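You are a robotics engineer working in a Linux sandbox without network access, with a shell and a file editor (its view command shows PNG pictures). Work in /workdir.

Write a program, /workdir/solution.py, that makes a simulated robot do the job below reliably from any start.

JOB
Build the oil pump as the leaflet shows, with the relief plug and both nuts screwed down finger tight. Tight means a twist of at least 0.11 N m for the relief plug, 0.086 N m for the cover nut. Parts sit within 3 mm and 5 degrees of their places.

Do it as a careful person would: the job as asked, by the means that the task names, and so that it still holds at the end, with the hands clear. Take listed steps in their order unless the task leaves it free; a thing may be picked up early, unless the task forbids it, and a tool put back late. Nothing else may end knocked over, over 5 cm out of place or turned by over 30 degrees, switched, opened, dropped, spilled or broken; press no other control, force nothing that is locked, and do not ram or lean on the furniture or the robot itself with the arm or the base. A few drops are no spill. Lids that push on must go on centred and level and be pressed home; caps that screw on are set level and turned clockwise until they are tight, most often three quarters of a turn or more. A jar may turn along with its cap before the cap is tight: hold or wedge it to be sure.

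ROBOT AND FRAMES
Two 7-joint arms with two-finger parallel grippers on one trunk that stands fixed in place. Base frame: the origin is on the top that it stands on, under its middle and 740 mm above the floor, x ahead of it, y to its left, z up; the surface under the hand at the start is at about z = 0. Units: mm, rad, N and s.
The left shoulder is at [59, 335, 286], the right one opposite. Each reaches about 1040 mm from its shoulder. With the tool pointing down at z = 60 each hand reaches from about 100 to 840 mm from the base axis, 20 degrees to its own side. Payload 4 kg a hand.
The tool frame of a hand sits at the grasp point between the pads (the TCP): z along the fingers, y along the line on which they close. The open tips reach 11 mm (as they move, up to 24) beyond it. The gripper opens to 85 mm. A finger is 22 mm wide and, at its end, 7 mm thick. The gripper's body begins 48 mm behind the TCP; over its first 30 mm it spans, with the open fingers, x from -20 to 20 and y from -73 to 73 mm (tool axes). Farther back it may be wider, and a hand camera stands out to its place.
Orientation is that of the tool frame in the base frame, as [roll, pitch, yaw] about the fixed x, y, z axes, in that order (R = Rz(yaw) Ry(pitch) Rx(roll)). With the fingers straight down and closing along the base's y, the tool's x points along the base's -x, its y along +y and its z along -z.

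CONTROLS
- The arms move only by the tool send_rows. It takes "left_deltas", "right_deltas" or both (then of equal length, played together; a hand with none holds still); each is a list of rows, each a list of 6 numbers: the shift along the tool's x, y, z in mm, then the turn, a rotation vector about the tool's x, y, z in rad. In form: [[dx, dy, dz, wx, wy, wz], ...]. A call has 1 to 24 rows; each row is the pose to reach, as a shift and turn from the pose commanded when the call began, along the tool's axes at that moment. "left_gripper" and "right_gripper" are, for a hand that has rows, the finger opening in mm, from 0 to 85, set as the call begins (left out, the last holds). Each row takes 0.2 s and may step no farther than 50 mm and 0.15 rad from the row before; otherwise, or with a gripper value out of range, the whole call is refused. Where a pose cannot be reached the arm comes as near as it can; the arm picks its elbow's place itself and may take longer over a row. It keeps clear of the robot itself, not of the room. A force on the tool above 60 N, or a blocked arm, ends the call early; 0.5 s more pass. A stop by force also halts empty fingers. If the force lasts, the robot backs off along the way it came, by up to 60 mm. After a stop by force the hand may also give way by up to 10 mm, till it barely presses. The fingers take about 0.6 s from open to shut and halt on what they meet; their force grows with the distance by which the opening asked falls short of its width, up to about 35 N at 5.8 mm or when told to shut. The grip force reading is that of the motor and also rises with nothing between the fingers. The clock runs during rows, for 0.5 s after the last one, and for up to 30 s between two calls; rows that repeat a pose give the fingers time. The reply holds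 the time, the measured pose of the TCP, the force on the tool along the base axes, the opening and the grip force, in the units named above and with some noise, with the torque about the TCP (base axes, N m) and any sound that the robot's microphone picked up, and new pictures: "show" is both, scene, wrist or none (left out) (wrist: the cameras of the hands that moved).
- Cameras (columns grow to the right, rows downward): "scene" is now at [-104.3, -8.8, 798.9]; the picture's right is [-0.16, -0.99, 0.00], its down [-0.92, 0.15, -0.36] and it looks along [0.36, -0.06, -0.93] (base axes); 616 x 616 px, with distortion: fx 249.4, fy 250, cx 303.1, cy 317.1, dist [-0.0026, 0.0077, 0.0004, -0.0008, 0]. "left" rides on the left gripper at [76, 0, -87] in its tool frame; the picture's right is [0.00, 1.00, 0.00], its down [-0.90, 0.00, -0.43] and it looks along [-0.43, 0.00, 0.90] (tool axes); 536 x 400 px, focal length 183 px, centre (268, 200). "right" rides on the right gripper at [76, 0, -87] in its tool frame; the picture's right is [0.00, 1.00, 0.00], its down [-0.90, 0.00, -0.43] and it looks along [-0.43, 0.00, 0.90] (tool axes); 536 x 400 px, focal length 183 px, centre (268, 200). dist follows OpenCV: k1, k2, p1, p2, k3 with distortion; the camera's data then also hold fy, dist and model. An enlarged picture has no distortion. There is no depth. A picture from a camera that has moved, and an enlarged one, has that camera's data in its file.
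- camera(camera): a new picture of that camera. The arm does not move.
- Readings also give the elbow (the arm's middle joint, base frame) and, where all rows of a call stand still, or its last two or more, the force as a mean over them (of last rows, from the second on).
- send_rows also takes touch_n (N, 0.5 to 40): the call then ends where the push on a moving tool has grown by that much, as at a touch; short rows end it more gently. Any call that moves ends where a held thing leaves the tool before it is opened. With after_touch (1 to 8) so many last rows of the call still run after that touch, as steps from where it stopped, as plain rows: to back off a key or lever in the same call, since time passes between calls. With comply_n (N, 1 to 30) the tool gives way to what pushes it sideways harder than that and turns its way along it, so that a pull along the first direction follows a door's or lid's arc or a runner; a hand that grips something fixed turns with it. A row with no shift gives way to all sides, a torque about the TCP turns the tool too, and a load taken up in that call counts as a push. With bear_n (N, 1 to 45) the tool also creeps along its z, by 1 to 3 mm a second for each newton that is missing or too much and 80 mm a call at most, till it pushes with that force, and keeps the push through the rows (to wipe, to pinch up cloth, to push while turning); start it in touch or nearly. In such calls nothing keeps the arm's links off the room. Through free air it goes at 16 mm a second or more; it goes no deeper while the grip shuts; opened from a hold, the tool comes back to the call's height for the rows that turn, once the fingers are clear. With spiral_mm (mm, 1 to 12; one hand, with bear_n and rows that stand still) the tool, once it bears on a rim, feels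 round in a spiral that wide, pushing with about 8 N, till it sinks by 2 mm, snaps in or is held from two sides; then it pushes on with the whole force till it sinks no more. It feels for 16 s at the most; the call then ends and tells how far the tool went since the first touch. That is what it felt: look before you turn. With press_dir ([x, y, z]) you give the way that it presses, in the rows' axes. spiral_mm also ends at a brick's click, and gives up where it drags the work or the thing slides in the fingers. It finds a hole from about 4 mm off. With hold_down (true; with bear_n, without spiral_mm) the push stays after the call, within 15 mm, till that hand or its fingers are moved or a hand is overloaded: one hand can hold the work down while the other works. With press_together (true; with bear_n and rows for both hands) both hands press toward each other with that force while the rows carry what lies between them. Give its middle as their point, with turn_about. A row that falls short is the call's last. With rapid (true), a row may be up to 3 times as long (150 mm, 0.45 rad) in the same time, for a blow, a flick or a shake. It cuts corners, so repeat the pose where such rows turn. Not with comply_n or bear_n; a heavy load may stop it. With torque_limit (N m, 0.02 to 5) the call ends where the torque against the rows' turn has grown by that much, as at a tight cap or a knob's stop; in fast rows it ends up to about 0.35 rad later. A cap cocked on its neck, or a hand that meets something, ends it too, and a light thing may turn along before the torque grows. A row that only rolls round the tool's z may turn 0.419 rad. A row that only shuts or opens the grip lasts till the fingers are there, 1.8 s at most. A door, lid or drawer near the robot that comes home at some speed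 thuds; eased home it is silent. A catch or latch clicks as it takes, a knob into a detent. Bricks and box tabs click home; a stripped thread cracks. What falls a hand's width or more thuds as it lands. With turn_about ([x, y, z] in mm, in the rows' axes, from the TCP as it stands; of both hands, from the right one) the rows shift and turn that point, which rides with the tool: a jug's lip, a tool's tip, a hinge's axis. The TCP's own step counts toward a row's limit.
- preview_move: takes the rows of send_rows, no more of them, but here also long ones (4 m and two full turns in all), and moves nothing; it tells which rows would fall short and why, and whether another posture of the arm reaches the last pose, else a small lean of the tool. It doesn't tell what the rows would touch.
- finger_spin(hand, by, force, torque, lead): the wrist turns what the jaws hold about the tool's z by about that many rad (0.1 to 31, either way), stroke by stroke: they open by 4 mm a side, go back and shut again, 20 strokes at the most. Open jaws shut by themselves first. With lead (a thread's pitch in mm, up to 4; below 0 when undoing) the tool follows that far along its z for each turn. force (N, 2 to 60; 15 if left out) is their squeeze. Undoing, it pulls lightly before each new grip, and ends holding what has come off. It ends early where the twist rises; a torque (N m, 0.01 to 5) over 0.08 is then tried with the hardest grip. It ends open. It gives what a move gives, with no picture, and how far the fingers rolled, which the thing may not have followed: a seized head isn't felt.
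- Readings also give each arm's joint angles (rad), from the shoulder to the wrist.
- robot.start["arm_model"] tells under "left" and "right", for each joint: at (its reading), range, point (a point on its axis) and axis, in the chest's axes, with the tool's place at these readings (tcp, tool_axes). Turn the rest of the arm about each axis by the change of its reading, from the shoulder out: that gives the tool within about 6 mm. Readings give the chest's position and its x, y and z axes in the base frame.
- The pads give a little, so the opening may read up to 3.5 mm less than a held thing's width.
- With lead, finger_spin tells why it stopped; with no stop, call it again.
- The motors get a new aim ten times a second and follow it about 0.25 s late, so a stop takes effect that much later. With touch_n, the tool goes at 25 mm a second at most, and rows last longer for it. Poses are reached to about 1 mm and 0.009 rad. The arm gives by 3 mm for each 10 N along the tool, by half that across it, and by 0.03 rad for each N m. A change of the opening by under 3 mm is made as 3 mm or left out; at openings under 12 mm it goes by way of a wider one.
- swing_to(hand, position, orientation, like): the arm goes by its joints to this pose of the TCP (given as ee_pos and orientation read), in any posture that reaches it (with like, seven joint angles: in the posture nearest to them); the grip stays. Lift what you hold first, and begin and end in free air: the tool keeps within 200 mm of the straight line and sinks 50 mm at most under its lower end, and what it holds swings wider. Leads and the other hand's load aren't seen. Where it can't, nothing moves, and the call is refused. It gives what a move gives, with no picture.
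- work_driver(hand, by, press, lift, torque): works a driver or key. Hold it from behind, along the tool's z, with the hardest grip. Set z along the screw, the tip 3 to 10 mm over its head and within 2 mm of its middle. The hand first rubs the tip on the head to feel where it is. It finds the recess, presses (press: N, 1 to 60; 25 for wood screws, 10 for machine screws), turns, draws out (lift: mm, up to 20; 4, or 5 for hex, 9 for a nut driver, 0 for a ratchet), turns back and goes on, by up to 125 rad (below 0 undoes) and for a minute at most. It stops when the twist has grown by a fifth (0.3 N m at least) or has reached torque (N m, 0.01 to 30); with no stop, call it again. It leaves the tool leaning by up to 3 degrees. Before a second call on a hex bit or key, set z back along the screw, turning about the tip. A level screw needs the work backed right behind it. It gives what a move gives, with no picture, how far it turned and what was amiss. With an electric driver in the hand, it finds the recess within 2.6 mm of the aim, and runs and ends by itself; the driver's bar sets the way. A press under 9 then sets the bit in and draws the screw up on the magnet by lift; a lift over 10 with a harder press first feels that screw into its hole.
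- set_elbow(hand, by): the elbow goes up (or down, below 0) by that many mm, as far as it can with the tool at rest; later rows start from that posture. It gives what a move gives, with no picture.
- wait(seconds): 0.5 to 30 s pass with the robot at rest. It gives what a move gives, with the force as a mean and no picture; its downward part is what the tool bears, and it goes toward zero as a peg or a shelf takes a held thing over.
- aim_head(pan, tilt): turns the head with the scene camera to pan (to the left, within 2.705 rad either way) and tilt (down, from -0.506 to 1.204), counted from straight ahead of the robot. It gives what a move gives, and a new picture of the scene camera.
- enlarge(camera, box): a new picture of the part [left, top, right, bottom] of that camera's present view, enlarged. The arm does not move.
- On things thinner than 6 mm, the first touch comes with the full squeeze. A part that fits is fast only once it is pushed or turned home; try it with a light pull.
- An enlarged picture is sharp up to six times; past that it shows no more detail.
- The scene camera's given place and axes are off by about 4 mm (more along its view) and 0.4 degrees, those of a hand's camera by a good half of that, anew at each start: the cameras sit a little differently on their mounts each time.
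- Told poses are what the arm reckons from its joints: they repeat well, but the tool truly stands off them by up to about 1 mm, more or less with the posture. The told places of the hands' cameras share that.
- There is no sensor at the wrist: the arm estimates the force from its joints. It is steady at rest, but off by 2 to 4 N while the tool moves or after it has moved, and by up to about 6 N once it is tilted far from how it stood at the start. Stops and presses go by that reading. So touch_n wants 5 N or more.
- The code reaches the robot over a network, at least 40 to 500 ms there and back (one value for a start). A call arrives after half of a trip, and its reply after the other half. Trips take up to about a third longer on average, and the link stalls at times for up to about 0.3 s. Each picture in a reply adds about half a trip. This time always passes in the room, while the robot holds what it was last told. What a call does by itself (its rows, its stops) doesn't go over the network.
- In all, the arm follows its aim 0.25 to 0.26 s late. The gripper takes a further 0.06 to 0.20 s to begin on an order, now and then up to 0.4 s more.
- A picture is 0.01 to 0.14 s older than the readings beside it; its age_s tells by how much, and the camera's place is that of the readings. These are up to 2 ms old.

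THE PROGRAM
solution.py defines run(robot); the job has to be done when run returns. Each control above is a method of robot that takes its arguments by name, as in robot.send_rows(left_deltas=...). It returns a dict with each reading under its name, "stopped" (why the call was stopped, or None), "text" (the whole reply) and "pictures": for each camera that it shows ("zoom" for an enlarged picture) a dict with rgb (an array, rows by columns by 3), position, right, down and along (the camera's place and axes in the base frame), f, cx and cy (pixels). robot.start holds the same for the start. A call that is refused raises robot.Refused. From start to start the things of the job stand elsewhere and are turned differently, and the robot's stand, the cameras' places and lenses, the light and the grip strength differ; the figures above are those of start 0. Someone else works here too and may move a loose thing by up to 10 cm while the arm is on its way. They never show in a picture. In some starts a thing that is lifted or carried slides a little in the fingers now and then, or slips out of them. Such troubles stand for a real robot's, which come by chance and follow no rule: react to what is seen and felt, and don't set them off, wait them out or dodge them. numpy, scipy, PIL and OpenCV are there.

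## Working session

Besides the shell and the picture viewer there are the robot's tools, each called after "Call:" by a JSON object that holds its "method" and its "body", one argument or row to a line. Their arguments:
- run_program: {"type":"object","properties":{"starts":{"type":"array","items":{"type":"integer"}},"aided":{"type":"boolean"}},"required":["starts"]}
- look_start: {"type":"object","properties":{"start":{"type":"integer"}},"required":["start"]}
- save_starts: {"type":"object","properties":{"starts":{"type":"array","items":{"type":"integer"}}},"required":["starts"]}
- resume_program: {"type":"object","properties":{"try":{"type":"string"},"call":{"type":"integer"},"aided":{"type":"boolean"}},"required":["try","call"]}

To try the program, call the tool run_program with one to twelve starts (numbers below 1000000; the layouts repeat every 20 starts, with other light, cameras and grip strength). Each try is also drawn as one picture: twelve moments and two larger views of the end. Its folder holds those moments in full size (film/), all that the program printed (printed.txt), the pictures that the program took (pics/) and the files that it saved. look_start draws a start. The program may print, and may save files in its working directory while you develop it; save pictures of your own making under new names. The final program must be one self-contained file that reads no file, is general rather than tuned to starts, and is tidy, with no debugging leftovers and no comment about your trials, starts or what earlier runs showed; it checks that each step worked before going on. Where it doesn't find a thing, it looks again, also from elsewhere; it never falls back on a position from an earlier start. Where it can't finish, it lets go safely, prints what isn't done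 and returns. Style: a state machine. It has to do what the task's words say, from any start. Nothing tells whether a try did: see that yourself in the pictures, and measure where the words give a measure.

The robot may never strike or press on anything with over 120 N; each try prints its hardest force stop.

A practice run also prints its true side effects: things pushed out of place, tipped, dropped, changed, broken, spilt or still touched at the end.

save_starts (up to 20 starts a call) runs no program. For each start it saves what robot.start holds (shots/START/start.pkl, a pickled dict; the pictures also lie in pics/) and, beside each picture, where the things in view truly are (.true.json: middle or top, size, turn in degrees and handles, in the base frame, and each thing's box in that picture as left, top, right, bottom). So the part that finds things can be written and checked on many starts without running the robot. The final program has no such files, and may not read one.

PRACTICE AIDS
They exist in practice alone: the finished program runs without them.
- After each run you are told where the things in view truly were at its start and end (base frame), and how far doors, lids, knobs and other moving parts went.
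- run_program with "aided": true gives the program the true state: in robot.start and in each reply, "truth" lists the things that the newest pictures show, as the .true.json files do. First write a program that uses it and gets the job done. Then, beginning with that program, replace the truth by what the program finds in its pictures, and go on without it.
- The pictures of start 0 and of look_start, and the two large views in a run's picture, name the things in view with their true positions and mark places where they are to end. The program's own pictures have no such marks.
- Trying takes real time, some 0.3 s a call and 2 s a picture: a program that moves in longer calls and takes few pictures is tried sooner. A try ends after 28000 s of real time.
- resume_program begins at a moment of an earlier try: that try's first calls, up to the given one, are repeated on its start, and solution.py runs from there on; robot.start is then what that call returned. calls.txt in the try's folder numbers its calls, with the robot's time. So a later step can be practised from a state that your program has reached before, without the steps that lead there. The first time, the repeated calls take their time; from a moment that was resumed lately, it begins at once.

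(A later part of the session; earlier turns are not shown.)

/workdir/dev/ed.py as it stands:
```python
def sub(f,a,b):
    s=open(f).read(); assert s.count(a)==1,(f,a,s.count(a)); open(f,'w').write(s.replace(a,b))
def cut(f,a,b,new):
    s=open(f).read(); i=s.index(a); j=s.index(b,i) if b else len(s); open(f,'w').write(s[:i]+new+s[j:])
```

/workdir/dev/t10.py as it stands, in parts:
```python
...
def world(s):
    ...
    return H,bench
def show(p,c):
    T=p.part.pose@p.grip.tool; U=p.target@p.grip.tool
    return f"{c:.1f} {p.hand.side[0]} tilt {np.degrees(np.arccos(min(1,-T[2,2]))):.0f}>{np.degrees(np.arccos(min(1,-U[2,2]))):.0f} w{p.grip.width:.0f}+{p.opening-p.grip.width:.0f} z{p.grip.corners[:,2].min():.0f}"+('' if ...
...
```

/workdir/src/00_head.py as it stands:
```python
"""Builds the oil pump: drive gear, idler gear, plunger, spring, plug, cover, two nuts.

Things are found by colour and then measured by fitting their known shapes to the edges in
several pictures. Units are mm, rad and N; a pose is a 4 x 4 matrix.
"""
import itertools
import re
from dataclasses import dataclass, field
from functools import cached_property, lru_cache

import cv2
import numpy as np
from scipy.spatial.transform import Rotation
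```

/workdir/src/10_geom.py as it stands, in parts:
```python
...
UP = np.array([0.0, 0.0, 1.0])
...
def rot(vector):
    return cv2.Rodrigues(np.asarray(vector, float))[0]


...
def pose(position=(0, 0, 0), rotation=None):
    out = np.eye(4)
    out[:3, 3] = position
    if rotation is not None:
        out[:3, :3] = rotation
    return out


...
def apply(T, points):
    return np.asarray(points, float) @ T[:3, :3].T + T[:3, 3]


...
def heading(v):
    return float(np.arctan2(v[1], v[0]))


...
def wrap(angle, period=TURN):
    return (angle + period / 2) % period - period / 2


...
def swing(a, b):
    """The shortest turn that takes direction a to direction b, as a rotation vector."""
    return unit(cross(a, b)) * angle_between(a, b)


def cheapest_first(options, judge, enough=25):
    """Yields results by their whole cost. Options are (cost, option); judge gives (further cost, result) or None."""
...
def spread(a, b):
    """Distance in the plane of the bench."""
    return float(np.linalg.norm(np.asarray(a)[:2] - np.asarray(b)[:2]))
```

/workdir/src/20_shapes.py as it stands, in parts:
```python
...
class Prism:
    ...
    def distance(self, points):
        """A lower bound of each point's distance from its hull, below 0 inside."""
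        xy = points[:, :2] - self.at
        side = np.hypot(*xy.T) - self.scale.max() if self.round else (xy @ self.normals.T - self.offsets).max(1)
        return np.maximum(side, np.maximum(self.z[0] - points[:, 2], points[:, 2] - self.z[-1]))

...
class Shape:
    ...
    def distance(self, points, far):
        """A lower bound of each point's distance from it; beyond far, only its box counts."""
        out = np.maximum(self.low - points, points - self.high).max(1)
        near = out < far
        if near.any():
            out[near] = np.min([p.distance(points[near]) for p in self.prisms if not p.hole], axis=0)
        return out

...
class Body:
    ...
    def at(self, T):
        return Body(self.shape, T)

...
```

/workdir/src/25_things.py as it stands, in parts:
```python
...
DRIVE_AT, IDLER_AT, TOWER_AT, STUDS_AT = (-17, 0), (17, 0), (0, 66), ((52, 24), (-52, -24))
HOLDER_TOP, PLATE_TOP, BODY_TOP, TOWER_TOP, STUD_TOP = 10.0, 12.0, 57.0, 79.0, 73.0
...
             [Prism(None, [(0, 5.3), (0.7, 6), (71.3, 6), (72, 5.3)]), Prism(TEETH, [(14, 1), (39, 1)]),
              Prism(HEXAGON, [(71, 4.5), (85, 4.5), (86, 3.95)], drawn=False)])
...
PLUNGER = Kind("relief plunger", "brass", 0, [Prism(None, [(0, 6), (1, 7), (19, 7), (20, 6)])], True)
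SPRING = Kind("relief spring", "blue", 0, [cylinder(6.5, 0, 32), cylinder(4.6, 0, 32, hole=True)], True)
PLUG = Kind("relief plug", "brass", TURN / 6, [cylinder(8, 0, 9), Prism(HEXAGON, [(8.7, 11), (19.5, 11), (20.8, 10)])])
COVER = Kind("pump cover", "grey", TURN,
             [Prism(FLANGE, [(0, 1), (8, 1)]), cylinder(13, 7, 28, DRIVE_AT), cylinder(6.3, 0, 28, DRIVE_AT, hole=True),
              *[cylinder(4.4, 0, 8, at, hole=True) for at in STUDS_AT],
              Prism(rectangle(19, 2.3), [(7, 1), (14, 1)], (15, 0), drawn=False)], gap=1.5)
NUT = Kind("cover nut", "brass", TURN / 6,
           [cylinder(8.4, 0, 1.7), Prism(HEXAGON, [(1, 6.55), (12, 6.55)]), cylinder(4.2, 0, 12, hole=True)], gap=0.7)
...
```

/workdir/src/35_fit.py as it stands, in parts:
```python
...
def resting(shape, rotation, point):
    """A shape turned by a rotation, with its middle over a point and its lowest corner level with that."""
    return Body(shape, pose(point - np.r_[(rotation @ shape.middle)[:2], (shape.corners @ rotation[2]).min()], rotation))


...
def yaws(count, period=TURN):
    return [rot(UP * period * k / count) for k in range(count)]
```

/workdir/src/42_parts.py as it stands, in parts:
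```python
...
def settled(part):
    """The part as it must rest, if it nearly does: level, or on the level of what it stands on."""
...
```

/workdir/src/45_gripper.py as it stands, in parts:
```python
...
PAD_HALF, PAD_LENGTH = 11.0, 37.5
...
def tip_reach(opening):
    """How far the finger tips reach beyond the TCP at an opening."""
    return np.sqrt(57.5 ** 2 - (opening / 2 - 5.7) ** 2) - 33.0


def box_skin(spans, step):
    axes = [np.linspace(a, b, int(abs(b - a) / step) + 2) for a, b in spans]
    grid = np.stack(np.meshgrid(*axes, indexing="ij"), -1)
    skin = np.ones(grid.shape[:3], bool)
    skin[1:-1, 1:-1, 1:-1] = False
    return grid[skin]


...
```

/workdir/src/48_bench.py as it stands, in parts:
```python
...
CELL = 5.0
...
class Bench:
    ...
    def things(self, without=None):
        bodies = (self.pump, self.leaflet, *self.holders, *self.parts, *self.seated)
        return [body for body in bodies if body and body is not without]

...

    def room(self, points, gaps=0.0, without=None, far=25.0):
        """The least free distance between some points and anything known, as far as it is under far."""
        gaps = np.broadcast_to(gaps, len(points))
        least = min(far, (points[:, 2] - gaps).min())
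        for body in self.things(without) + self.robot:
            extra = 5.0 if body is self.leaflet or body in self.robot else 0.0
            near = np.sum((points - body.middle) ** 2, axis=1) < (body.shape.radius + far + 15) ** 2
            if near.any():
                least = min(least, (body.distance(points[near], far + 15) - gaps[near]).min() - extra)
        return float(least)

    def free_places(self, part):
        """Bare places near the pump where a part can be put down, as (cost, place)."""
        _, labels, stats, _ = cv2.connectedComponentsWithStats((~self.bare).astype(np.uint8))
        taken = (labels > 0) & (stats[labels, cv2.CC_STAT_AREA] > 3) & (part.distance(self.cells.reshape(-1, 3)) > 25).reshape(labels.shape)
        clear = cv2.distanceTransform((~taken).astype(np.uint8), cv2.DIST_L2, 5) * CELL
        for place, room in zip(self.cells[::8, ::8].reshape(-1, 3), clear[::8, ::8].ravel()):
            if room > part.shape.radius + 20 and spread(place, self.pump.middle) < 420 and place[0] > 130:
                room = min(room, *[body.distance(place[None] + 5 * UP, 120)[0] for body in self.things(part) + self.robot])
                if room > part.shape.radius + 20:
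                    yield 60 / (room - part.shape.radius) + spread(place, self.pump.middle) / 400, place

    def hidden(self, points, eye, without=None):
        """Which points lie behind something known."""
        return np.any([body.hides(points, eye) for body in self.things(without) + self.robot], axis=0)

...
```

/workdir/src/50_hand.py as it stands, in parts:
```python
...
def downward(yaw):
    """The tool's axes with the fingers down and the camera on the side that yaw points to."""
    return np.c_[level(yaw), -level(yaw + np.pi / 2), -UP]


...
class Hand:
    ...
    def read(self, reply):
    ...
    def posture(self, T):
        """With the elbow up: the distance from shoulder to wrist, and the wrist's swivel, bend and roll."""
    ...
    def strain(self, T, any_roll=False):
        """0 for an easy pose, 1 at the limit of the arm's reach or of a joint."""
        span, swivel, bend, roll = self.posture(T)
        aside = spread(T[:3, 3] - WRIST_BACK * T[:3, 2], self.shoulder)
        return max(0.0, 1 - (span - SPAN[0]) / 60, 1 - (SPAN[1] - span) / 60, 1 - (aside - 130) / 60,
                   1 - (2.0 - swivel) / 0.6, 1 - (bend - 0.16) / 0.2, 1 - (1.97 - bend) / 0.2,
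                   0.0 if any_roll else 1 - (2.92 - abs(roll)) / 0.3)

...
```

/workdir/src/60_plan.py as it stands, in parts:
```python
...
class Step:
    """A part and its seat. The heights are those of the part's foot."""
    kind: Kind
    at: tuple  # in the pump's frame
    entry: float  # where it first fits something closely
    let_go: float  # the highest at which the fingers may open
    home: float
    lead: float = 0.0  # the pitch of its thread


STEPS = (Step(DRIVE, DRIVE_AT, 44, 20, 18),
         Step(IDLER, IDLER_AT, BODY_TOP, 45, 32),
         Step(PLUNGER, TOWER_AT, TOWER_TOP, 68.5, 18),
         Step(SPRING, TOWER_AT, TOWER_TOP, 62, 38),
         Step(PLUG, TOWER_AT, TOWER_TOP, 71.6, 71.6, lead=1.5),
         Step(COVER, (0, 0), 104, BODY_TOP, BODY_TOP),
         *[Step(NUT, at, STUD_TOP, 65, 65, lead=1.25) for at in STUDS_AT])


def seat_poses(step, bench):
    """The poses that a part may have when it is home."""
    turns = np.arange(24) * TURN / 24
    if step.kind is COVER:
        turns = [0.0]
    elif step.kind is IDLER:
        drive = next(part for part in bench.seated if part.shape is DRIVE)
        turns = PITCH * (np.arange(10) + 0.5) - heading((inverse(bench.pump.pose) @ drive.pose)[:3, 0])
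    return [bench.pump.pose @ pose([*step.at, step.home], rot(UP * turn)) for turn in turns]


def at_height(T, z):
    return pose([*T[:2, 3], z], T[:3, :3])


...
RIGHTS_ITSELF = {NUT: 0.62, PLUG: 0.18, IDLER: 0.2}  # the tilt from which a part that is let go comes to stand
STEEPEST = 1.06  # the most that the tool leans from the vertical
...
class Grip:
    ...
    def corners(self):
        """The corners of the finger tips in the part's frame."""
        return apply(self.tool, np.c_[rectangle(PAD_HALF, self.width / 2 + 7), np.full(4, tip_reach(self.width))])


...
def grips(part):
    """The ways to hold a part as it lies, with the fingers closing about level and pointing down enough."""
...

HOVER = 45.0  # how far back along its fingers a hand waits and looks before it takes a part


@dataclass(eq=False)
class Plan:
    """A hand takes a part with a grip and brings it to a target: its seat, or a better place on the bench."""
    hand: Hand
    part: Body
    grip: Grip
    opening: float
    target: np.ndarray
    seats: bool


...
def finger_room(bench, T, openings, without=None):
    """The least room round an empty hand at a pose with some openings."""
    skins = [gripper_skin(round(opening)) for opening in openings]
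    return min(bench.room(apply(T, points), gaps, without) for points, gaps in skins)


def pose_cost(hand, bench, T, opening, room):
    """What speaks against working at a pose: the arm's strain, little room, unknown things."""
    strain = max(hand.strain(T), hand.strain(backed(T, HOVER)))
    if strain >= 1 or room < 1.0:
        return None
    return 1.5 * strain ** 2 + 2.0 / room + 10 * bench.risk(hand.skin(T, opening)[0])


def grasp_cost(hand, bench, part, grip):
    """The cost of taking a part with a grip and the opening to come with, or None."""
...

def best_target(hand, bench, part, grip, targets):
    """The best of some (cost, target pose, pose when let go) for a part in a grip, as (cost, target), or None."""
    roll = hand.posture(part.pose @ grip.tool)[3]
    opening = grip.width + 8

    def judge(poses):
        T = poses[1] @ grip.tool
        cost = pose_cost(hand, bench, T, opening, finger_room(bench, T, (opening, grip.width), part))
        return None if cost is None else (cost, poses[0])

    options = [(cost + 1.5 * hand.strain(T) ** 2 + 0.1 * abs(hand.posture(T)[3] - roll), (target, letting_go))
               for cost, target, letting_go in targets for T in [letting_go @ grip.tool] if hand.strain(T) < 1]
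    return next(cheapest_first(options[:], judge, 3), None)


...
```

```bash
cd /workdir && python3 - <<'E'
exec(open('/workdir/dev/ed.py').read())
f='src/48_bench.py'
cut(f,'    def room(self','    def free_places','''    def distances(self, points, without=None, far=40.0):
        """Each point's distance from the bench top and from anything known, as far as it is under far."""
        least = np.minimum(points[:, 2], far)
        for body in self.things(without) + self.robot:
            doubt = 5.0 if body is self.leaflet or body in self.robot else 0.0
            near = np.sum((points - body.middle) ** 2, axis=1) < (body.shape.radius + far) ** 2
            if near.any():
                least[near] = np.minimum(least[near], body.distance(points[near], far) - doubt)
        return least

    def room(self, points, gaps, without=None):
        """The least free distance round some points, less the gaps that they need."""
        return float((self.distances(points, without) - gaps).min())

''')
cut(f,'    def free_places','    def hidden','''    def free_places(self, part):
        """Bare places near the pump where a part can be put down, as (cost, place)."""
        _, labels, stats, _ = cv2.connectedComponentsWithStats((~self.bare).astype(np.uint8))
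        own = np.linalg.norm(self.cells - part.middle * [1, 1, 0], axis=2) < part.shape.radius + 25
        taken = (labels > 0) & (stats[labels, cv2.CC_STAT_AREA] > 3) & ~own
        clear = cv2.distanceTransform((~taken).astype(np.uint8), cv2.DIST_L2, 5) * CELL
        for place, room in zip(self.cells[::8, ::8].reshape(-1, 3), clear[::8, ::8].ravel()):
            if room > part.shape.radius + 20 and spread(place, self.pump.middle) < 420 and place[0] > 170:
                room = min(room, *[body.distance(place[None] + 5 * UP, 120)[0] for body in self.things(part)])
                if room > part.shape.radius + 20:
                    yield 60 / (room - part.shape.radius) + spread(place, self.pump.middle) / 400, place

''')
f='src/60_plan.py'
cut(f,'def best_target',None,'''def good_targets(hand, bench, part, grip, targets):
    """Of some (cost, target, pose when let go) for a part in a grip, yields (cost, target) for the usable ones."""
    roll = hand.posture(part.pose @ grip.tool)[3]
    opening = grip.width + RELEASE

    def judge(option):
        target, T = option
        cost = pose_cost(hand, bench, T, opening, finger_room(bench, T, (opening, grip.width), part))
        return None if cost is None else (cost, target)

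    options = [(cost + hand.strain(T) ** 2 + 0.1 * abs(hand.posture(T)[3] - roll), (target, T))
               for cost, target, letting_go in targets for T in [letting_go @ grip.tool] if hand.strain(T) < 1]
    return cheapest_first(options, judge, 3)


def plans(hands, bench, part, seats, usable, targets):
    """Plans for a part, the best first. usable gives a further cost for a grip or None, targets the places to try."""
    costs = [(grip.cost + cost, grip) for grip in grips(part) for cost in [usable(grip)] if cost is not None]
    tips = {width: box_skin([(-PAD_HALF, PAD_HALF), (width / 2 + 2.5, width / 2 + 9.5), (-15, 0)], 12) + UP * tip_reach(width)
            for width in {grip.width for _, grip in costs}}
    points = [apply(part.pose @ grip.tool, np.r_[tips[grip.width], tips[grip.width] * [1, -1, 1]]) for _, grip in costs]
    rooms = bench.distances(np.concatenate(points), part, 5.0).reshape(len(costs), -1).min(1) if costs else []
    options = [(cost + 2 * (1 + part.pose[2, :3] @ grip.tool[:3, 2]) + rank, (hand, grip))
               for (cost, grip), room in zip(costs, rooms) if room >= 1.0 for hand, rank in hands]

    def judge(option):
        hand, grip = option
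        grasp = grasp_cost(hand, bench, part, grip)
        places = grasp and good_targets(hand, bench, part, grip, targets(hand, grip))
        first = places and next(places, None)
        return first and (grasp[0] + first[0], Plan(hand, part, grip, grasp[1], itertools.chain([first], places), seats))

    return cheapest_first(options, judge)


def seating_plans(hands, bench, part, step):
    """Plans that bring a part straight to its seat."""
    homes = [(0.0, home, at_height(home, step.let_go)) for home in seat_poses(step, bench)]

    def usable(grip):
        lean = np.arccos(np.clip(-grip.tool[2, 2], -1, 1))
        if lean > 0.8 or step.lead and not grip.axial or grip.corners[:, 2].min() + step.let_go < step.rim + 1.0:
            return None
        return 1.5 * lean

    return plans(hands, bench, part, True, usable, lambda hand, grip: homes)


def ease_of_taking(hands, place, axis):
    """The least strain with which one of some hands can take a part at a place, to bring it upright."""
    lean = swing(UP, axis) / 2
    turn = heading(axis) if np.linalg.norm(lean) > 0.5 else None
    poses = [pose(place + 40 * UP, downward(0))] if turn is None else [
        pose(place + 30 * UP, rot(lean) @ downward(turn + side)) for side in (0, np.pi)]
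    return min(hand.strain(T, any_roll=turn is None) for hand in hands for T in poses)


def staging_plans(hands, bench, part, seaters, lying):
    """Plans that stand or lay a part on a bare place within easy reach of a hand that can seat it."""
    kind = part.shape
    places = sorted(((cost + 3 * ease_of_taking(seaters, place, UP), place) for cost, place in bench.free_places(part)),
                    key=lambda entry: entry[0])

    def leaned(grip):
        """The cost of letting go of the part, and its rotation then if the fingers close along y."""
        axes = grip.tool[:3, :3]
        lean = np.arctan2(axes[2, 0], -axes[2, 2])
        lean = wrap(lean, np.pi) if kind.two_ended else lean
        for share in np.linspace(0, 1, 4):
            tool_lean = lean - np.sign(lean) * (np.pi / 2 if lying else share * RIGHTS_ITSELF.get(kind, 0.0))
            rotation = downward(0) @ rot([0, tool_lean, 0]) @ axes.T
            clear = (grip.corners @ rotation[2]).min() - (kind.corners @ rotation[2]).min()
            if abs(tool_lean) < STEEPEST and clear > 1.2 and (abs(lean) > 0.5 or not lying):
                return 2 * (1 - np.cos(tool_lean)) + 0.5 * share, rotation
        return None, None

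    def targets(hand, grip):
        rotation = leaned(grip)[1]
        for cost, place in [entry for entry in places if 200 < spread(entry[1], hand.shoulder) < 680][:6]:
            for turn in yaws(12):
                T = resting(kind, turn @ rotation, place).pose
                later = ease_of_taking(seaters, place, T[:3, 2] if lying else UP)
                if later < 0.9:
                    yield cost + 3 * later ** 2, T, T

    return plans(hands, bench, part, False, lambda grip: leaned(grip)[0], targets)


def plans_for(hands, seaters, bench, part, step):
    """Plans for the next move of a part, as (cost, plan): to its seat if that is easy, else to a better place."""
    direct = seating_plans([entry for entry in hands if entry[0] in seaters], bench, part, step)
    hard = []
    for cost, plan in itertools.islice(direct, 300):
        if cost > 6.5:
            hard.append((cost, plan))
            break
        yield cost, plan
    for lying, further in ((False, 2.5), (True, 6.0)):
        for cost, plan in itertools.islice(staging_plans(hands, bench, part, seaters, lying), 300):
            if hard and hard[0][0] < cost + further:
                yield hard.pop()
            yield cost + further, plan
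    yield from itertools.chain(hard, direct)
''')
sub(f,'''    target: np.ndarray
    seats: bool''','''    targets: Iterator  # of (cost, pose), the best first
    seats: bool''')
sub(f,'''HOVER = 45.0  # how far back along its fingers a hand waits and looks before it takes a part
''','''HOVER = 45.0  # how far back along its fingers a hand waits and looks before it takes a part
RELEASE = 8.0  # how much the fingers open to let go
''')
cut(f,'    entry: float','def seat_poses','''    entry: float  # where it first fits something closely
    let_go: float  # the highest at which the fingers may open
    home: float
    rim: float  # the level that the finger tips have to stay over
    lead: float = 0.0  # the pitch of its thread


STEPS = (Step(DRIVE, DRIVE_AT, 44, 20, 18, BODY_TOP + 2),
         Step(IDLER, IDLER_AT, BODY_TOP, 45, 32, BODY_TOP),
         Step(PLUNGER, TOWER_AT, TOWER_TOP, 68.5, 18, TOWER_TOP),
         Step(SPRING, TOWER_AT, TOWER_TOP, 62, 38, TOWER_TOP),
         Step(PLUG, TOWER_AT, TOWER_TOP, 71.6, 71.6, TOWER_TOP + 1, lead=1.5),
         Step(COVER, (0, 0), 104, BODY_TOP, BODY_TOP, BODY_TOP + 9),
         *[Step(NUT, at, STUD_TOP, 65, 65, 66.7, lead=1.25) for at in STUDS_AT])


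''')
sub('src/00_head.py','from functools import cached_property, lru_cache\n','from enum import Enum, auto\nfrom functools import cached_property, lru_cache\nfrom typing import Iterator\n')
cut('dev/t10.py','def show',None,'''def show(p,c,tg):
    T=p.part.pose@p.grip.tool; U=tg@p.grip.tool; A=lambda x:f'{np.degrees(np.arccos(np.clip(x,-1,1))):.0f}'
    return f"{c:.1f} {p.hand.side[0]} tilt {A(-T[2,2])}>{A(-U[2,2])} w{p.grip.width:.0f}+{p.opening-p.grip.width:.0f} z{p.grip.corners[:,2].min():.0f}"+('' if p.seats else f' to {tg[:2,3]} t{A(tg[2,2])}')
if __name__=='__main__':
  for s in map(int,sys.argv[1:]):
    H,bench=world(s); cur=H[1]; o=[]
    for step in STEPS:
        ps=[p for p in bench.parts if p.shape is step.kind]
        if not ps: o.append(step.kind.name+' absent'); continue
        part=ps[0]; t0=time.time(); txt=step.kind.name.split()[-1]
        seaters=[h for h in H if not step.lead or h.strain(bench.pump.pose@pose([*step.at,95],downward(0)),True)<1]
        for rep in range(3):
            c,p=next(plans_for([(h,0 if h is cur else 1) for h in H],seaters,bench,part,step),(99,None))
            if p is None: txt+=' NONE'; break
            tg=next(p.targets)[1]; txt+=' | '+show(p,c,tg); cur=p.hand; bench.parts.remove(part)
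            if p.seats: bench.seated.append(part.at(tg)); break
            Rm=tg[:3,:3]
            if abs(Rm[2,2])>.7: Rm=rot(swing(Rm[:,2],UP*np.sign(Rm[2,2])))@Rm
            part=settled(resting(part.shape,Rm,part.at(tg).middle*[1,1,0])); bench.parts.append(part)
        if rep or c>4.3: o.append(txt+f' ({time.time()-t0:.0f}s)')
    print(s,'\\n   '.join(o),flush=True)
''')
E
export OMP_NUM_THREADS=1; (timeout 560 python3 dev/t10.py 0 1 2 3 5 6 7 8 10 11 > /tmp/a.txt 2>&1 &  timeout 560 python3 dev/t10.py 4 9 15 12 13 14 16 17 18 19 > /tmp/b.txt 2>&1; wait); cat /tmp/a.txt /tmp/b.txt
```

```text
0 
1 plunger | 7.4 r tilt 30>30 w14+14 z3 to [180. -80.] t0 | 3.6 r tilt 0>0 w14+14 z12 (3s)
2 spring | 16.6 r tilt 30>60 w13+14 z9 to [580.  80.] t180 | 2.1 r tilt 0>0 w13+14 z20 (2s)
3 spring | 7.9 r tilt 30>30 w13+14 z10 to [500. -40.] t0 | 2.0 r tilt 0>0 w13+14 z20 (5s)
   plug | 6.3 r tilt 15>15 w22+14 z6 to [500. -40.] t0 | 2.3 r tilt 0>0 w22+14 z11 (8s)
   nut | 12.7 r tilt 30>30 w13+14 z3 to [500. -40.] t0 | 2.9 r tilt 0>0 w13+14 z3 (2s)
5 spring | 9.1 l tilt 60>30 w13+14 z12 to [460. 200.] t180 | 2.0 l tilt 0>0 w13+14 z20 (3s)
   plug | 10.1 l tilt 0>0 w25+14 z3 to [465. 209.] t90 | 9.2 l tilt 30>60 w25+14 z4 to [460. 200.] t0 | 2.3 l tilt 0>0 w22+14 z11 (5s)
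   nut | 9.4 l tilt 10>54 w17+14 z-2 to [462. 203.] t36 | 2.9 l tilt 0>0 w13+14 z3 (4s)
   nut | 7.4 l tilt 0>0 w17+14 z4 to [460. 200.] t0 | 2.8 l tilt 0>0 w13+14 z3 (6s)
6 nut | 15.6 l tilt 30>30 w13+14 z2 to [260.   0.] t0 | 3.8 r tilt 0>0 w13+14 z3 (8s)
7 
8 
10 nut | 8.2 r tilt 15>15 w13+14 z3 to [460. 120.] t0 | 2.9 r tilt 0>0 w13+14 z3 (17s)
11 plunger | 6.4 l tilt 15>15 w14+14 z5 to [540. 320.] t0 | 3.0 l tilt 0>0 w14+14 z12 (3s)
   nut | 9.7 l tilt 13>54 w17+14 z-2 to [540. 323.] t36 | 3.2 l tilt 0>0 w13+14 z3 (1s)
4 nut | 8.0 r tilt 0>0 w17+14 z4 to [ 380. -200.] t0 | 2.9 r tilt 0>0 w13+14 z3 (3s)
   nut | 7.6 r tilt 15>15 w13+14 z4 to [180. 120.] t0 | 2.8 r tilt 0>0 w13+14 z3 (7s)
9 gear | 4.7 l tilt 15>15 w38+14 z15 (1s)
   plunger | 9.8 l tilt 30>30 w14+14 z4 to [500. 480.] t0 | 4.8 l tilt 0>0 w14+14 z12 (14s)
   plug | 7.3 l tilt 15>15 w22+14 z5 to [500. 480.] t0 | 4.0 l tilt 0>0 w22+14 z12 (11s)
   nut | 10.9 r tilt 11>0 w17+14 z-5 to [334.  40.] t90 | 9.9 r tilt 0>54 w17+14 z-2 to [297.  42.] t36 | 2.9 r tilt 0>0 w13+14 z3 (10s)
15 plug | 12.2 r tilt 45>45 w16+14 z-1 to [450. 200.] t90 | 9.1 l tilt 30>60 w22+14 z3 to [ 180. -200.] t0 | 2.3 l tilt 0>0 w22+14 z11 (7s)
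   nut | 12.9 r tilt 56>9 w17+14 z-11 to [460. 197.] t36 | 3.2 r tilt 0>0 w13+14 z3 (1s)
   nut NONE (1s)
12 gear | 6.2 r tilt 15>15 w12+14 z51 (2s)
13 nut | 8.5 r tilt 15>15 w17+14 z4 to [380.  80.] t0 | 3.1 r tilt 0>0 w13+14 z3 (9s)
14 
16 nut | 4.6 r tilt 0>0 w13+14 z6 (1s)
17 nut | 7.7 l tilt 0>0 w13+9 z3 to [620. 320.] t0 | 3.4 l tilt 0>0 w13+14 z3 (5s)
18 gear | 10.3 l tilt 3>0 w12+14 z45 to [318.  -3.] t90 | 4.7 r tilt 45>45 w12+14 z46 (7s)
   gear | 4.3 l tilt 15>15 w38+14 z15 (1s)
   spring | 9.8 r tilt 45>45 w13+14 z6 to [340.   0.] t0 | 2.0 r tilt 0>0 w13+14 z20 (3s)
   cover | 4.7 l tilt 0>0 w26+14 z12 (1s)
19 plug | 7.6 r tilt 15>15 w22+14 z8 to [340. 120.] t0 | 2.3 r tilt 0>0 w22+14 z11 (7s)
```

```bash
cd /workdir && wc -l src/*.py && cat src/00_head.py src/10_geom.py src/20_shapes.py src/25_things.py
```

```text
   16 src/00_head.py
   92 src/10_geom.py
  194 src/20_shapes.py
   64 src/25_things.py
  151 src/30_view.py
  124 src/35_fit.py
   66 src/40_find.py
   96 src/42_parts.py
   48 src/45_gripper.py
   77 src/48_bench.py
  234 src/50_hand.py
  271 src/60_plan.py
 1433 total
"""Builds the oil pump: drive gear, idler gear, plunger, spring, plug, cover, two nuts.

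Things are found by colour and then measured by fitting their known shapes to the edges in
several pictures. Units are mm, rad and N; a pose is a 4 x 4 matrix.
"""
import itertools
import re
from dataclasses import dataclass, field
from enum import Enum, auto
from functools import cached_property, lru_cache
from typing import Iterator

import cv2
import numpy as np
from scipy.spatial.transform import Rotation

# ----------------------------------------------------------------------------- geometry

UP = np.array([0.0, 0.0, 1.0])
TURN = 2 * np.pi


def unit(v):
    v = np.asarray(v, float)
    return v / (np.linalg.norm(v, axis=-1, keepdims=True) + 1e-12)


def cross(a, b):
    return np.array([a[1] * b[2] - a[2] * b[1], a[2] * b[0] - a[0] * b[2], a[0] * b[1] - a[1] * b[0]])


def rot(vector):
    return cv2.Rodrigues(np.asarray(vector, float))[0]


def rotvec(matrix):
    return Rotation.from_matrix(matrix).as_rotvec()


def pose(position=(0, 0, 0), rotation=None):
    out = np.eye(4)
    out[:3, 3] = position
    if rotation is not None:
        out[:3, :3] = rotation
    return out


def inverse(T):
    return pose(-T[:3, :3].T @ T[:3, 3], T[:3, :3].T)


def apply(T, points):
    return np.asarray(points, float) @ T[:3, :3].T + T[:3, 3]


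def nudge(T, six):
    """T shifted by six[:3] and turned by six[3:] about its origin, in the outer axes."""
    return pose(T[:3, 3] + six[:3], rot(six[3:]) @ T[:3, :3])


def about(point, vector):
    """The motion that turns about a point."""
    R = rot(vector)
    return pose(point - R @ point, R)


def shifted(T, offset):
    return pose(T[:3, 3] + offset, T[:3, :3])


def heading(v):
    return float(np.arctan2(v[1], v[0]))


def level(angle):
    return np.array([np.cos(angle), np.sin(angle), 0.0])


def wrap(angle, period=TURN):
    return (angle + period / 2) % period - period / 2


def angle_between(a, b):
    return float(np.arctan2(np.linalg.norm(cross(a, b)), np.dot(a, b)))


def swing(a, b):
    """The shortest turn that takes direction a to direction b, as a rotation vector."""
    return unit(cross(a, b)) * angle_between(a, b)


def cheapest_first(options, judge, enough=25):
    """Yields results by their whole cost. Options are (cost, option); judge gives (further cost, result) or None."""
    good = []
    for cost, option in sorted(options, key=lambda entry: entry[0]):
        while good and (good[0][0] <= cost or len(good) >= enough):
            yield good.pop(0)
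        verdict = judge(option)
        if verdict:
            good = sorted(good + [(cost + verdict[0], verdict[1])], key=lambda entry: entry[0])
    yield from good


def spread(a, b):
    """Distance in the plane of the bench."""
    return float(np.linalg.norm(np.asarray(a)[:2] - np.asarray(b)[:2]))


# ----------------------------------------------------------------------------- shapes

def regular(corners):
    """A regular polygon with its flats at distance 1 and a corner on the x axis."""
    a = np.arange(corners) * TURN / corners
    return np.c_[np.cos(a), np.sin(a)] / np.cos(np.pi / corners)


def rectangle(half_x, half_y):
    return np.array([[half_x, half_y], [-half_x, half_y], [-half_x, -half_y], [half_x, -half_y]], float)


def rounded(centres, radius):
    points = np.concatenate([np.asarray(c) + radius * regular(48) for c in centres])
    return cv2.convexHull(points.astype(np.float32))[:, 0].astype(float)


def toothed(flank, teeth):
    tooth = np.array([(x, -y) for x, y in flank] + list(flank[::-1]))
    return np.concatenate([tooth @ rot(UP * TURN * k / teeth)[:2, :2].T for k in range(teeth)])


class Prism:
    """An outline (None: the unit circle) drawn up along z through a profile of (z, scale)."""

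    def __init__(self, outline, profile, at=(0, 0), hole=False, drawn=True):
        self.round = outline is None
        self.outline = regular(72) * np.cos(np.pi / 72) if self.round else np.asarray(outline, float)
        self.z, self.scale = np.array(profile, float).T
        self.at, self.hole, self.drawn = np.array(at, float), hole, drawn
        dense = np.concatenate([np.linspace(a, b, 200, endpoint=False) for a, b in self.sides()])
        angles = np.arctan2(dense[:, 1], dense[:, 0])
        self.reach = np.interp(np.linspace(-np.pi, np.pi, 5761), angles, np.hypot(*dense.T), period=TURN)
        hull = cv2.convexHull((self.outline * self.scale.max()).astype(np.float32))[:, 0]
        self.normals = unit(np.roll(hull, -1, 0) - hull) @ [[0, -1], [1, 0]]
        self.offsets = np.sum(self.normals * hull, axis=1)

    def sides(self):
        return zip(self.outline, np.roll(self.outline, -1, 0))

    def contains(self, points):
        out = np.zeros(len(points), bool)
        near = np.flatnonzero((points[:, 2] > self.z[0]) & (points[:, 2] < self.z[-1]))
        x, y = (points[near, :2] - self.at).T
        limit = np.interp(points[near, 2], self.z, self.scale)
        if not self.round:
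            limit = limit * self.reach[np.rint((np.arctan2(y, x) + np.pi) * 5760 / TURN).astype(int)]
        out[near] = x * x + y * y < limit * limit
        return out

    def distance(self, points):
        """A lower bound of each point's distance from its hull, below 0 inside."""
        xy = points[:, :2] - self.at
        side = np.hypot(*xy.T) - self.scale.max() if self.round else (xy @ self.normals.T - self.offsets).max(1)
        return np.maximum(side, np.maximum(self.z[0] - points[:, 2], points[:, 2] - self.z[-1]))

    def ring(self, level_index):
        xy = self.at + self.outline * self.scale[level_index]
        return np.c_[xy, np.full(len(xy), self.z[level_index])]

    def creases(self, gap):
        """Points and directions along its rings and upright corners."""
        points, along = [], []
        for k in range(len(self.z)):
            ring = self.ring(k)
            step = np.roll(ring, -1, 0) - ring
            ends = np.r_[0, np.cumsum(np.linalg.norm(step, axis=1))]
            count = max(12, int(ends[-1] / gap))
            s = (np.arange(count) + 0.5) * ends[-1] / count
            i = np.searchsorted(ends, s) - 1
            points.append(ring[i] + unit(step[i]) * (s - ends[i])[:, None])
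            along.append(unit(step[i]))
        step = unit(np.roll(self.outline, -1, 0) - self.outline)
        sharp = np.sum(step * np.roll(step, 1, 0), axis=1) < 0.6
        for k in range(len(self.z) - 1):
            for a, b in zip(self.ring(k)[sharp], self.ring(k + 1)[sharp]):
                points.append(line_points(a, b, gap))
                along.append(np.tile(unit(b - a), (len(points[-1]), 1)))
        return np.concatenate(points), np.concatenate(along)

    def limbs(self, eye, gap):
        """Points and directions along the two lines where a round side turns away from the eye."""
        to_eye = eye[:2] - self.at
        points, along = [np.zeros((0, 3))], [np.zeros((0, 3))]
        for k in range(len(self.z) - 1):
            if self.scale[k] >= np.hypot(*to_eye):
                continue
            for side in (-1, 1):
                out = level(heading(to_eye) + side * np.arccos(self.scale[k] / np.hypot(*to_eye)))[:2]
                a, b = (np.r_[self.at + out * self.scale[j], self.z[j]] for j in (k, k + 1))
                points.append(line_points(a, b, gap))
                along.append(np.tile(unit(b - a), (len(points[-1]), 1)))
        return np.concatenate(points), np.concatenate(along)


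def line_points(a, b, gap):
    count = int(np.linalg.norm(b - a) / gap)
    return a + (b - a) * ((np.arange(count) + 0.5) / max(count, 1))[:, None]


class Shape:
    """A rigid thing made of prisms; a later prism adds to or cuts from the earlier ones."""

    def __init__(self, prisms, gap=1.0):
        self.prisms, self.gap = prisms, gap
        points, along = map(np.concatenate, zip(*[p.creases(gap) for p in prisms if p.drawn]))
        a = unit(np.cross(along, [0.31, 0.17, 0.93]))
        b = np.cross(along, a)
        angles = np.arange(24) * TURN / 24
        filled = np.mean([self.contains(points + 0.25 * gap * (a * np.cos(t) + b * np.sin(t))) for t in angles], axis=0)
        keep = (filled > 0.03) & (filled < 0.97) & (abs(filled - 0.5) > 0.06)
        self.points, self.along = points[keep], along[keep]
        self.corners = np.concatenate([p.ring(k) for p in prisms if not p.hole for k in range(len(p.z))])
        self.low, self.high = self.corners.min(0), self.corners.max(0)
        self.middle = (self.low + self.high) / 2
        self.radius = float(np.linalg.norm(self.corners - self.middle, axis=1).max())

    def contains(self, points):
        out = np.zeros(len(points), bool)
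        for prism in self.prisms:
            out[prism.contains(points)] = not prism.hole
        return out

    def distance(self, points, far):
        """A lower bound of each point's distance from it; beyond far, only its box counts."""
        out = np.maximum(self.low - points, points - self.high).max(1)
        near = out < far
        if near.any():
            out[near] = np.min([p.distance(points[near]) for p in self.prisms if not p.hole], axis=0)
        return out

    def hides(self, points, eye):
        """Which points it hides from the eye; all in its own frame."""
        way = unit(eye - points) + 1e-9
        bounds = np.sort([(self.low - points) / way, (self.high - points) / way], axis=0)
        enter, leave = np.maximum(bounds[0].max(1), 0.5), bounds[1].min(1)
        crossing = np.flatnonzero(enter < leave)
        depths = enter[crossing, None] + (leave - enter)[crossing, None] * np.linspace(0.01, 0.99, 24) ** 1.7
        rays = points[crossing, None] + way[crossing, None] * depths[..., None]
        out = np.zeros(len(points), bool)
        out[crossing] = self.contains(rays.reshape(-1, 3)).reshape(depths.shape).any(1)
        return out

    def edges(self, eye):
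        """The points and directions of the edges that show from the eye; all in its own frame."""
        limbs = [p.limbs(eye, self.gap) for p in self.prisms if p.round and p.drawn and not p.hole]
        points = np.concatenate([self.points] + [p for p, _ in limbs])
        along = np.concatenate([self.along] + [t for _, t in limbs])
        keep = ~self.hides(points + 0.05 * unit(eye - points), eye)
        return points[keep], along[keep]


@dataclass(eq=False)
class Body:
    """A shape at a place."""
    shape: Shape
    pose: np.ndarray

    @property
    def middle(self):
        return apply(self.pose, self.shape.middle)

    @property
    def axis(self):
        return self.pose[:3, 2]

    @property
    def lowest(self):
        return float(apply(self.pose, self.shape.corners)[:, 2].min())

    def at(self, T):
        return Body(self.shape, T)

    def distance(self, points, far=40.0):
        return self.shape.distance(apply(inverse(self.pose), points), far)

    def hides(self, points, eye):
        back = inverse(self.pose)
        return self.shape.hides(apply(back, points), apply(back, eye))

    def edges(self, eye, others=()):
        points, along = self.shape.edges(apply(inverse(self.pose), eye))
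        points, along = apply(self.pose, points), along @ self.pose[:3, :3].T
        for other in others:
            shown = ~other.hides(points, eye)
            points, along = points[shown], along[shown]
        return points, along

    def pieces(self):
        """The corners of each of its solid prisms."""
        return [apply(self.pose, np.concatenate([p.ring(k) for k in range(len(p.z))]))
                for p in self.shape.prisms if not p.hole]


def cylinder(radius, z0, z1, at=(0, 0), **options):
    return Prism(None, [(z0, radius), (z1, radius)], at, **options)


def slab(half_x, half_y, height, at=(0, 0)):
    return Prism(rectangle(half_x, half_y), [(0, 1), (height - 1, 1), (height, 0.988)], at)


HEXAGON = regular(6)
TEETH = toothed([(12.75, 2.25), (14.2, 2.5), (15.7, 2.6), (17.2, 2.23), (18.6, 1.59), (19.95, 0.6)], 10)
PITCH = TURN / 10
FLANGE = rounded([(s * x, s * y) for s in (1, -1) for x, y in ((55.6, 27.6), (55.6, 1.4), (25, -27.6))], 12.5)

# The pump's frame lies on the bench: x from the drive gear to the idler, y toward the relief tower.
DRIVE_AT, IDLER_AT, TOWER_AT, STUDS_AT = (-17, 0), (17, 0), (0, 66), ((52, 24), (-52, -24))
HOLDER_TOP, PLATE_TOP, BODY_TOP, TOWER_TOP, STUD_TOP = 10.0, 12.0, 57.0, 79.0, 73.0
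PLATE = slab(85.1, 72, PLATE_TOP, (0, 19))
PUMP = Shape([PLATE,
              Prism(FLANGE, [(PLATE_TOP, 1), (BODY_TOP, 1)]),
              cylinder(20.3, 32, BODY_TOP, DRIVE_AT, hole=True),
              cylinder(20.3, 32, BODY_TOP, IDLER_AT, hole=True),
              cylinder(6.15, 18, 32, DRIVE_AT, hole=True),
              Prism(None, [(31, 5.95), (54.7, 5.95), (55.5, 5.15)], IDLER_AT),
              *[cylinder(4, 40, STUD_TOP, at) for at in STUDS_AT],
              cylinder(14, PLATE_TOP, TOWER_TOP, TOWER_AT),
              cylinder(8.3, 68, TOWER_TOP, TOWER_AT, hole=True),
              cylinder(7.3, 18, 68, TOWER_AT, hole=True, drawn=False),
              Prism(rectangle(11, 8), [(PLATE_TOP, 1), (44, 1)], (0, 46), drawn=False),
              Prism(rectangle(12, 5), [(20, 1), (46, 1)], (0, -44), drawn=False),
              *[cylinder(7, PLATE_TOP, 19, (x, y), drawn=False) for x in (-76, 76) for y in (-44, 82)]], gap=2.0)
RELIEF_HOLDER = Shape([slab(85, 60, 10),
                       *[piece for x, outer, top in ((-55, 12, 15), (0, 11.5, 22), (55, 13, 22))
                         for piece in (cylinder(outer, 9, top, (x, 30)),
                                       cylinder(outer - 4.5, 10, top, (x, 30), hole=True))],
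                       *[cylinder(r, 9, top, (x, -30)) for x in (-30, 30) for r, top in ((7, 13), (3.5, 19))]], gap=2.0)
GEAR_HOLDER = Shape([slab(85, 55, 10), cylinder(12.5, 9, 15, (-41, 0)), cylinder(5.3, 9, 24, (-41, 0)),
                     cylinder(11, 9, 26, (45, 0)), cylinder(6.5, 10, 26, (45, 0), hole=True)], gap=2.0)
# The leaflet is a board that leans back over its foot; its frame has z along the ridge and y up.
LEAFLET = Shape([Prism([(64.5, -88), (64.5, 177), (-128.5, -88)], [(-210, 1), (210, 1)], (32, 88))], gap=6.0)
LEAFLET_UP = np.array([[0.0, 0.0, 1.0], [1.0, 0.0, 0.0], [0.0, 1.0, 0.0]])


class Kind(Shape):
    """A kind of part. It looks the same after a turn by period about its axis (0: after any turn)."""

    def __init__(self, name, colour, period, prisms, two_ended=False, gap=1.0):
        super().__init__(prisms, gap)
        self.name, self.colour, self.period, self.two_ended = name, colour, period, two_ended


DRIVE = Kind("drive gear", "grey", PITCH,
             [Prism(None, [(0, 5.3), (0.7, 6), (71.3, 6), (72, 5.3)]), Prism(TEETH, [(14, 1), (39, 1)]),
              Prism(HEXAGON, [(71, 4.5), (85, 4.5), (86, 3.95)], drawn=False)])
IDLER = Kind("idler gear", "grey", PITCH, [Prism(TEETH, [(0, 1), (25, 1)]), cylinder(6.13, 0, 25, hole=True)], True)
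PLUNGER = Kind("relief plunger", "brass", 0, [Prism(None, [(0, 6), (1, 7), (19, 7), (20, 6)])], True)
SPRING = Kind("relief spring", "blue", 0, [cylinder(6.5, 0, 32), cylinder(4.6, 0, 32, hole=True)], True)
PLUG = Kind("relief plug", "brass", TURN / 6, [cylinder(8, 0, 9), Prism(HEXAGON, [(8.7, 11), (19.5, 11), (20.8, 10)])])
COVER = Kind("pump cover", "grey", TURN,
             [Prism(FLANGE, [(0, 1), (8, 1)]), cylinder(13, 7, 28, DRIVE_AT), cylinder(6.3, 0, 28, DRIVE_AT, hole=True),
              *[cylinder(4.4, 0, 8, at, hole=True) for at in STUDS_AT],
              Prism(rectangle(19, 2.3), [(7, 1), (14, 1)], (15, 0), drawn=False)], gap=1.5)
NUT = Kind("cover nut", "brass", TURN / 6,
           [cylinder(8.4, 0, 1.7), Prism(HEXAGON, [(1, 6.55), (12, 6.55)]), cylinder(4.2, 0, 12, hole=True)], gap=0.7)
KINDS = (DRIVE, IDLER, PLUNGER, SPRING, PLUG, COVER, NUT)
```

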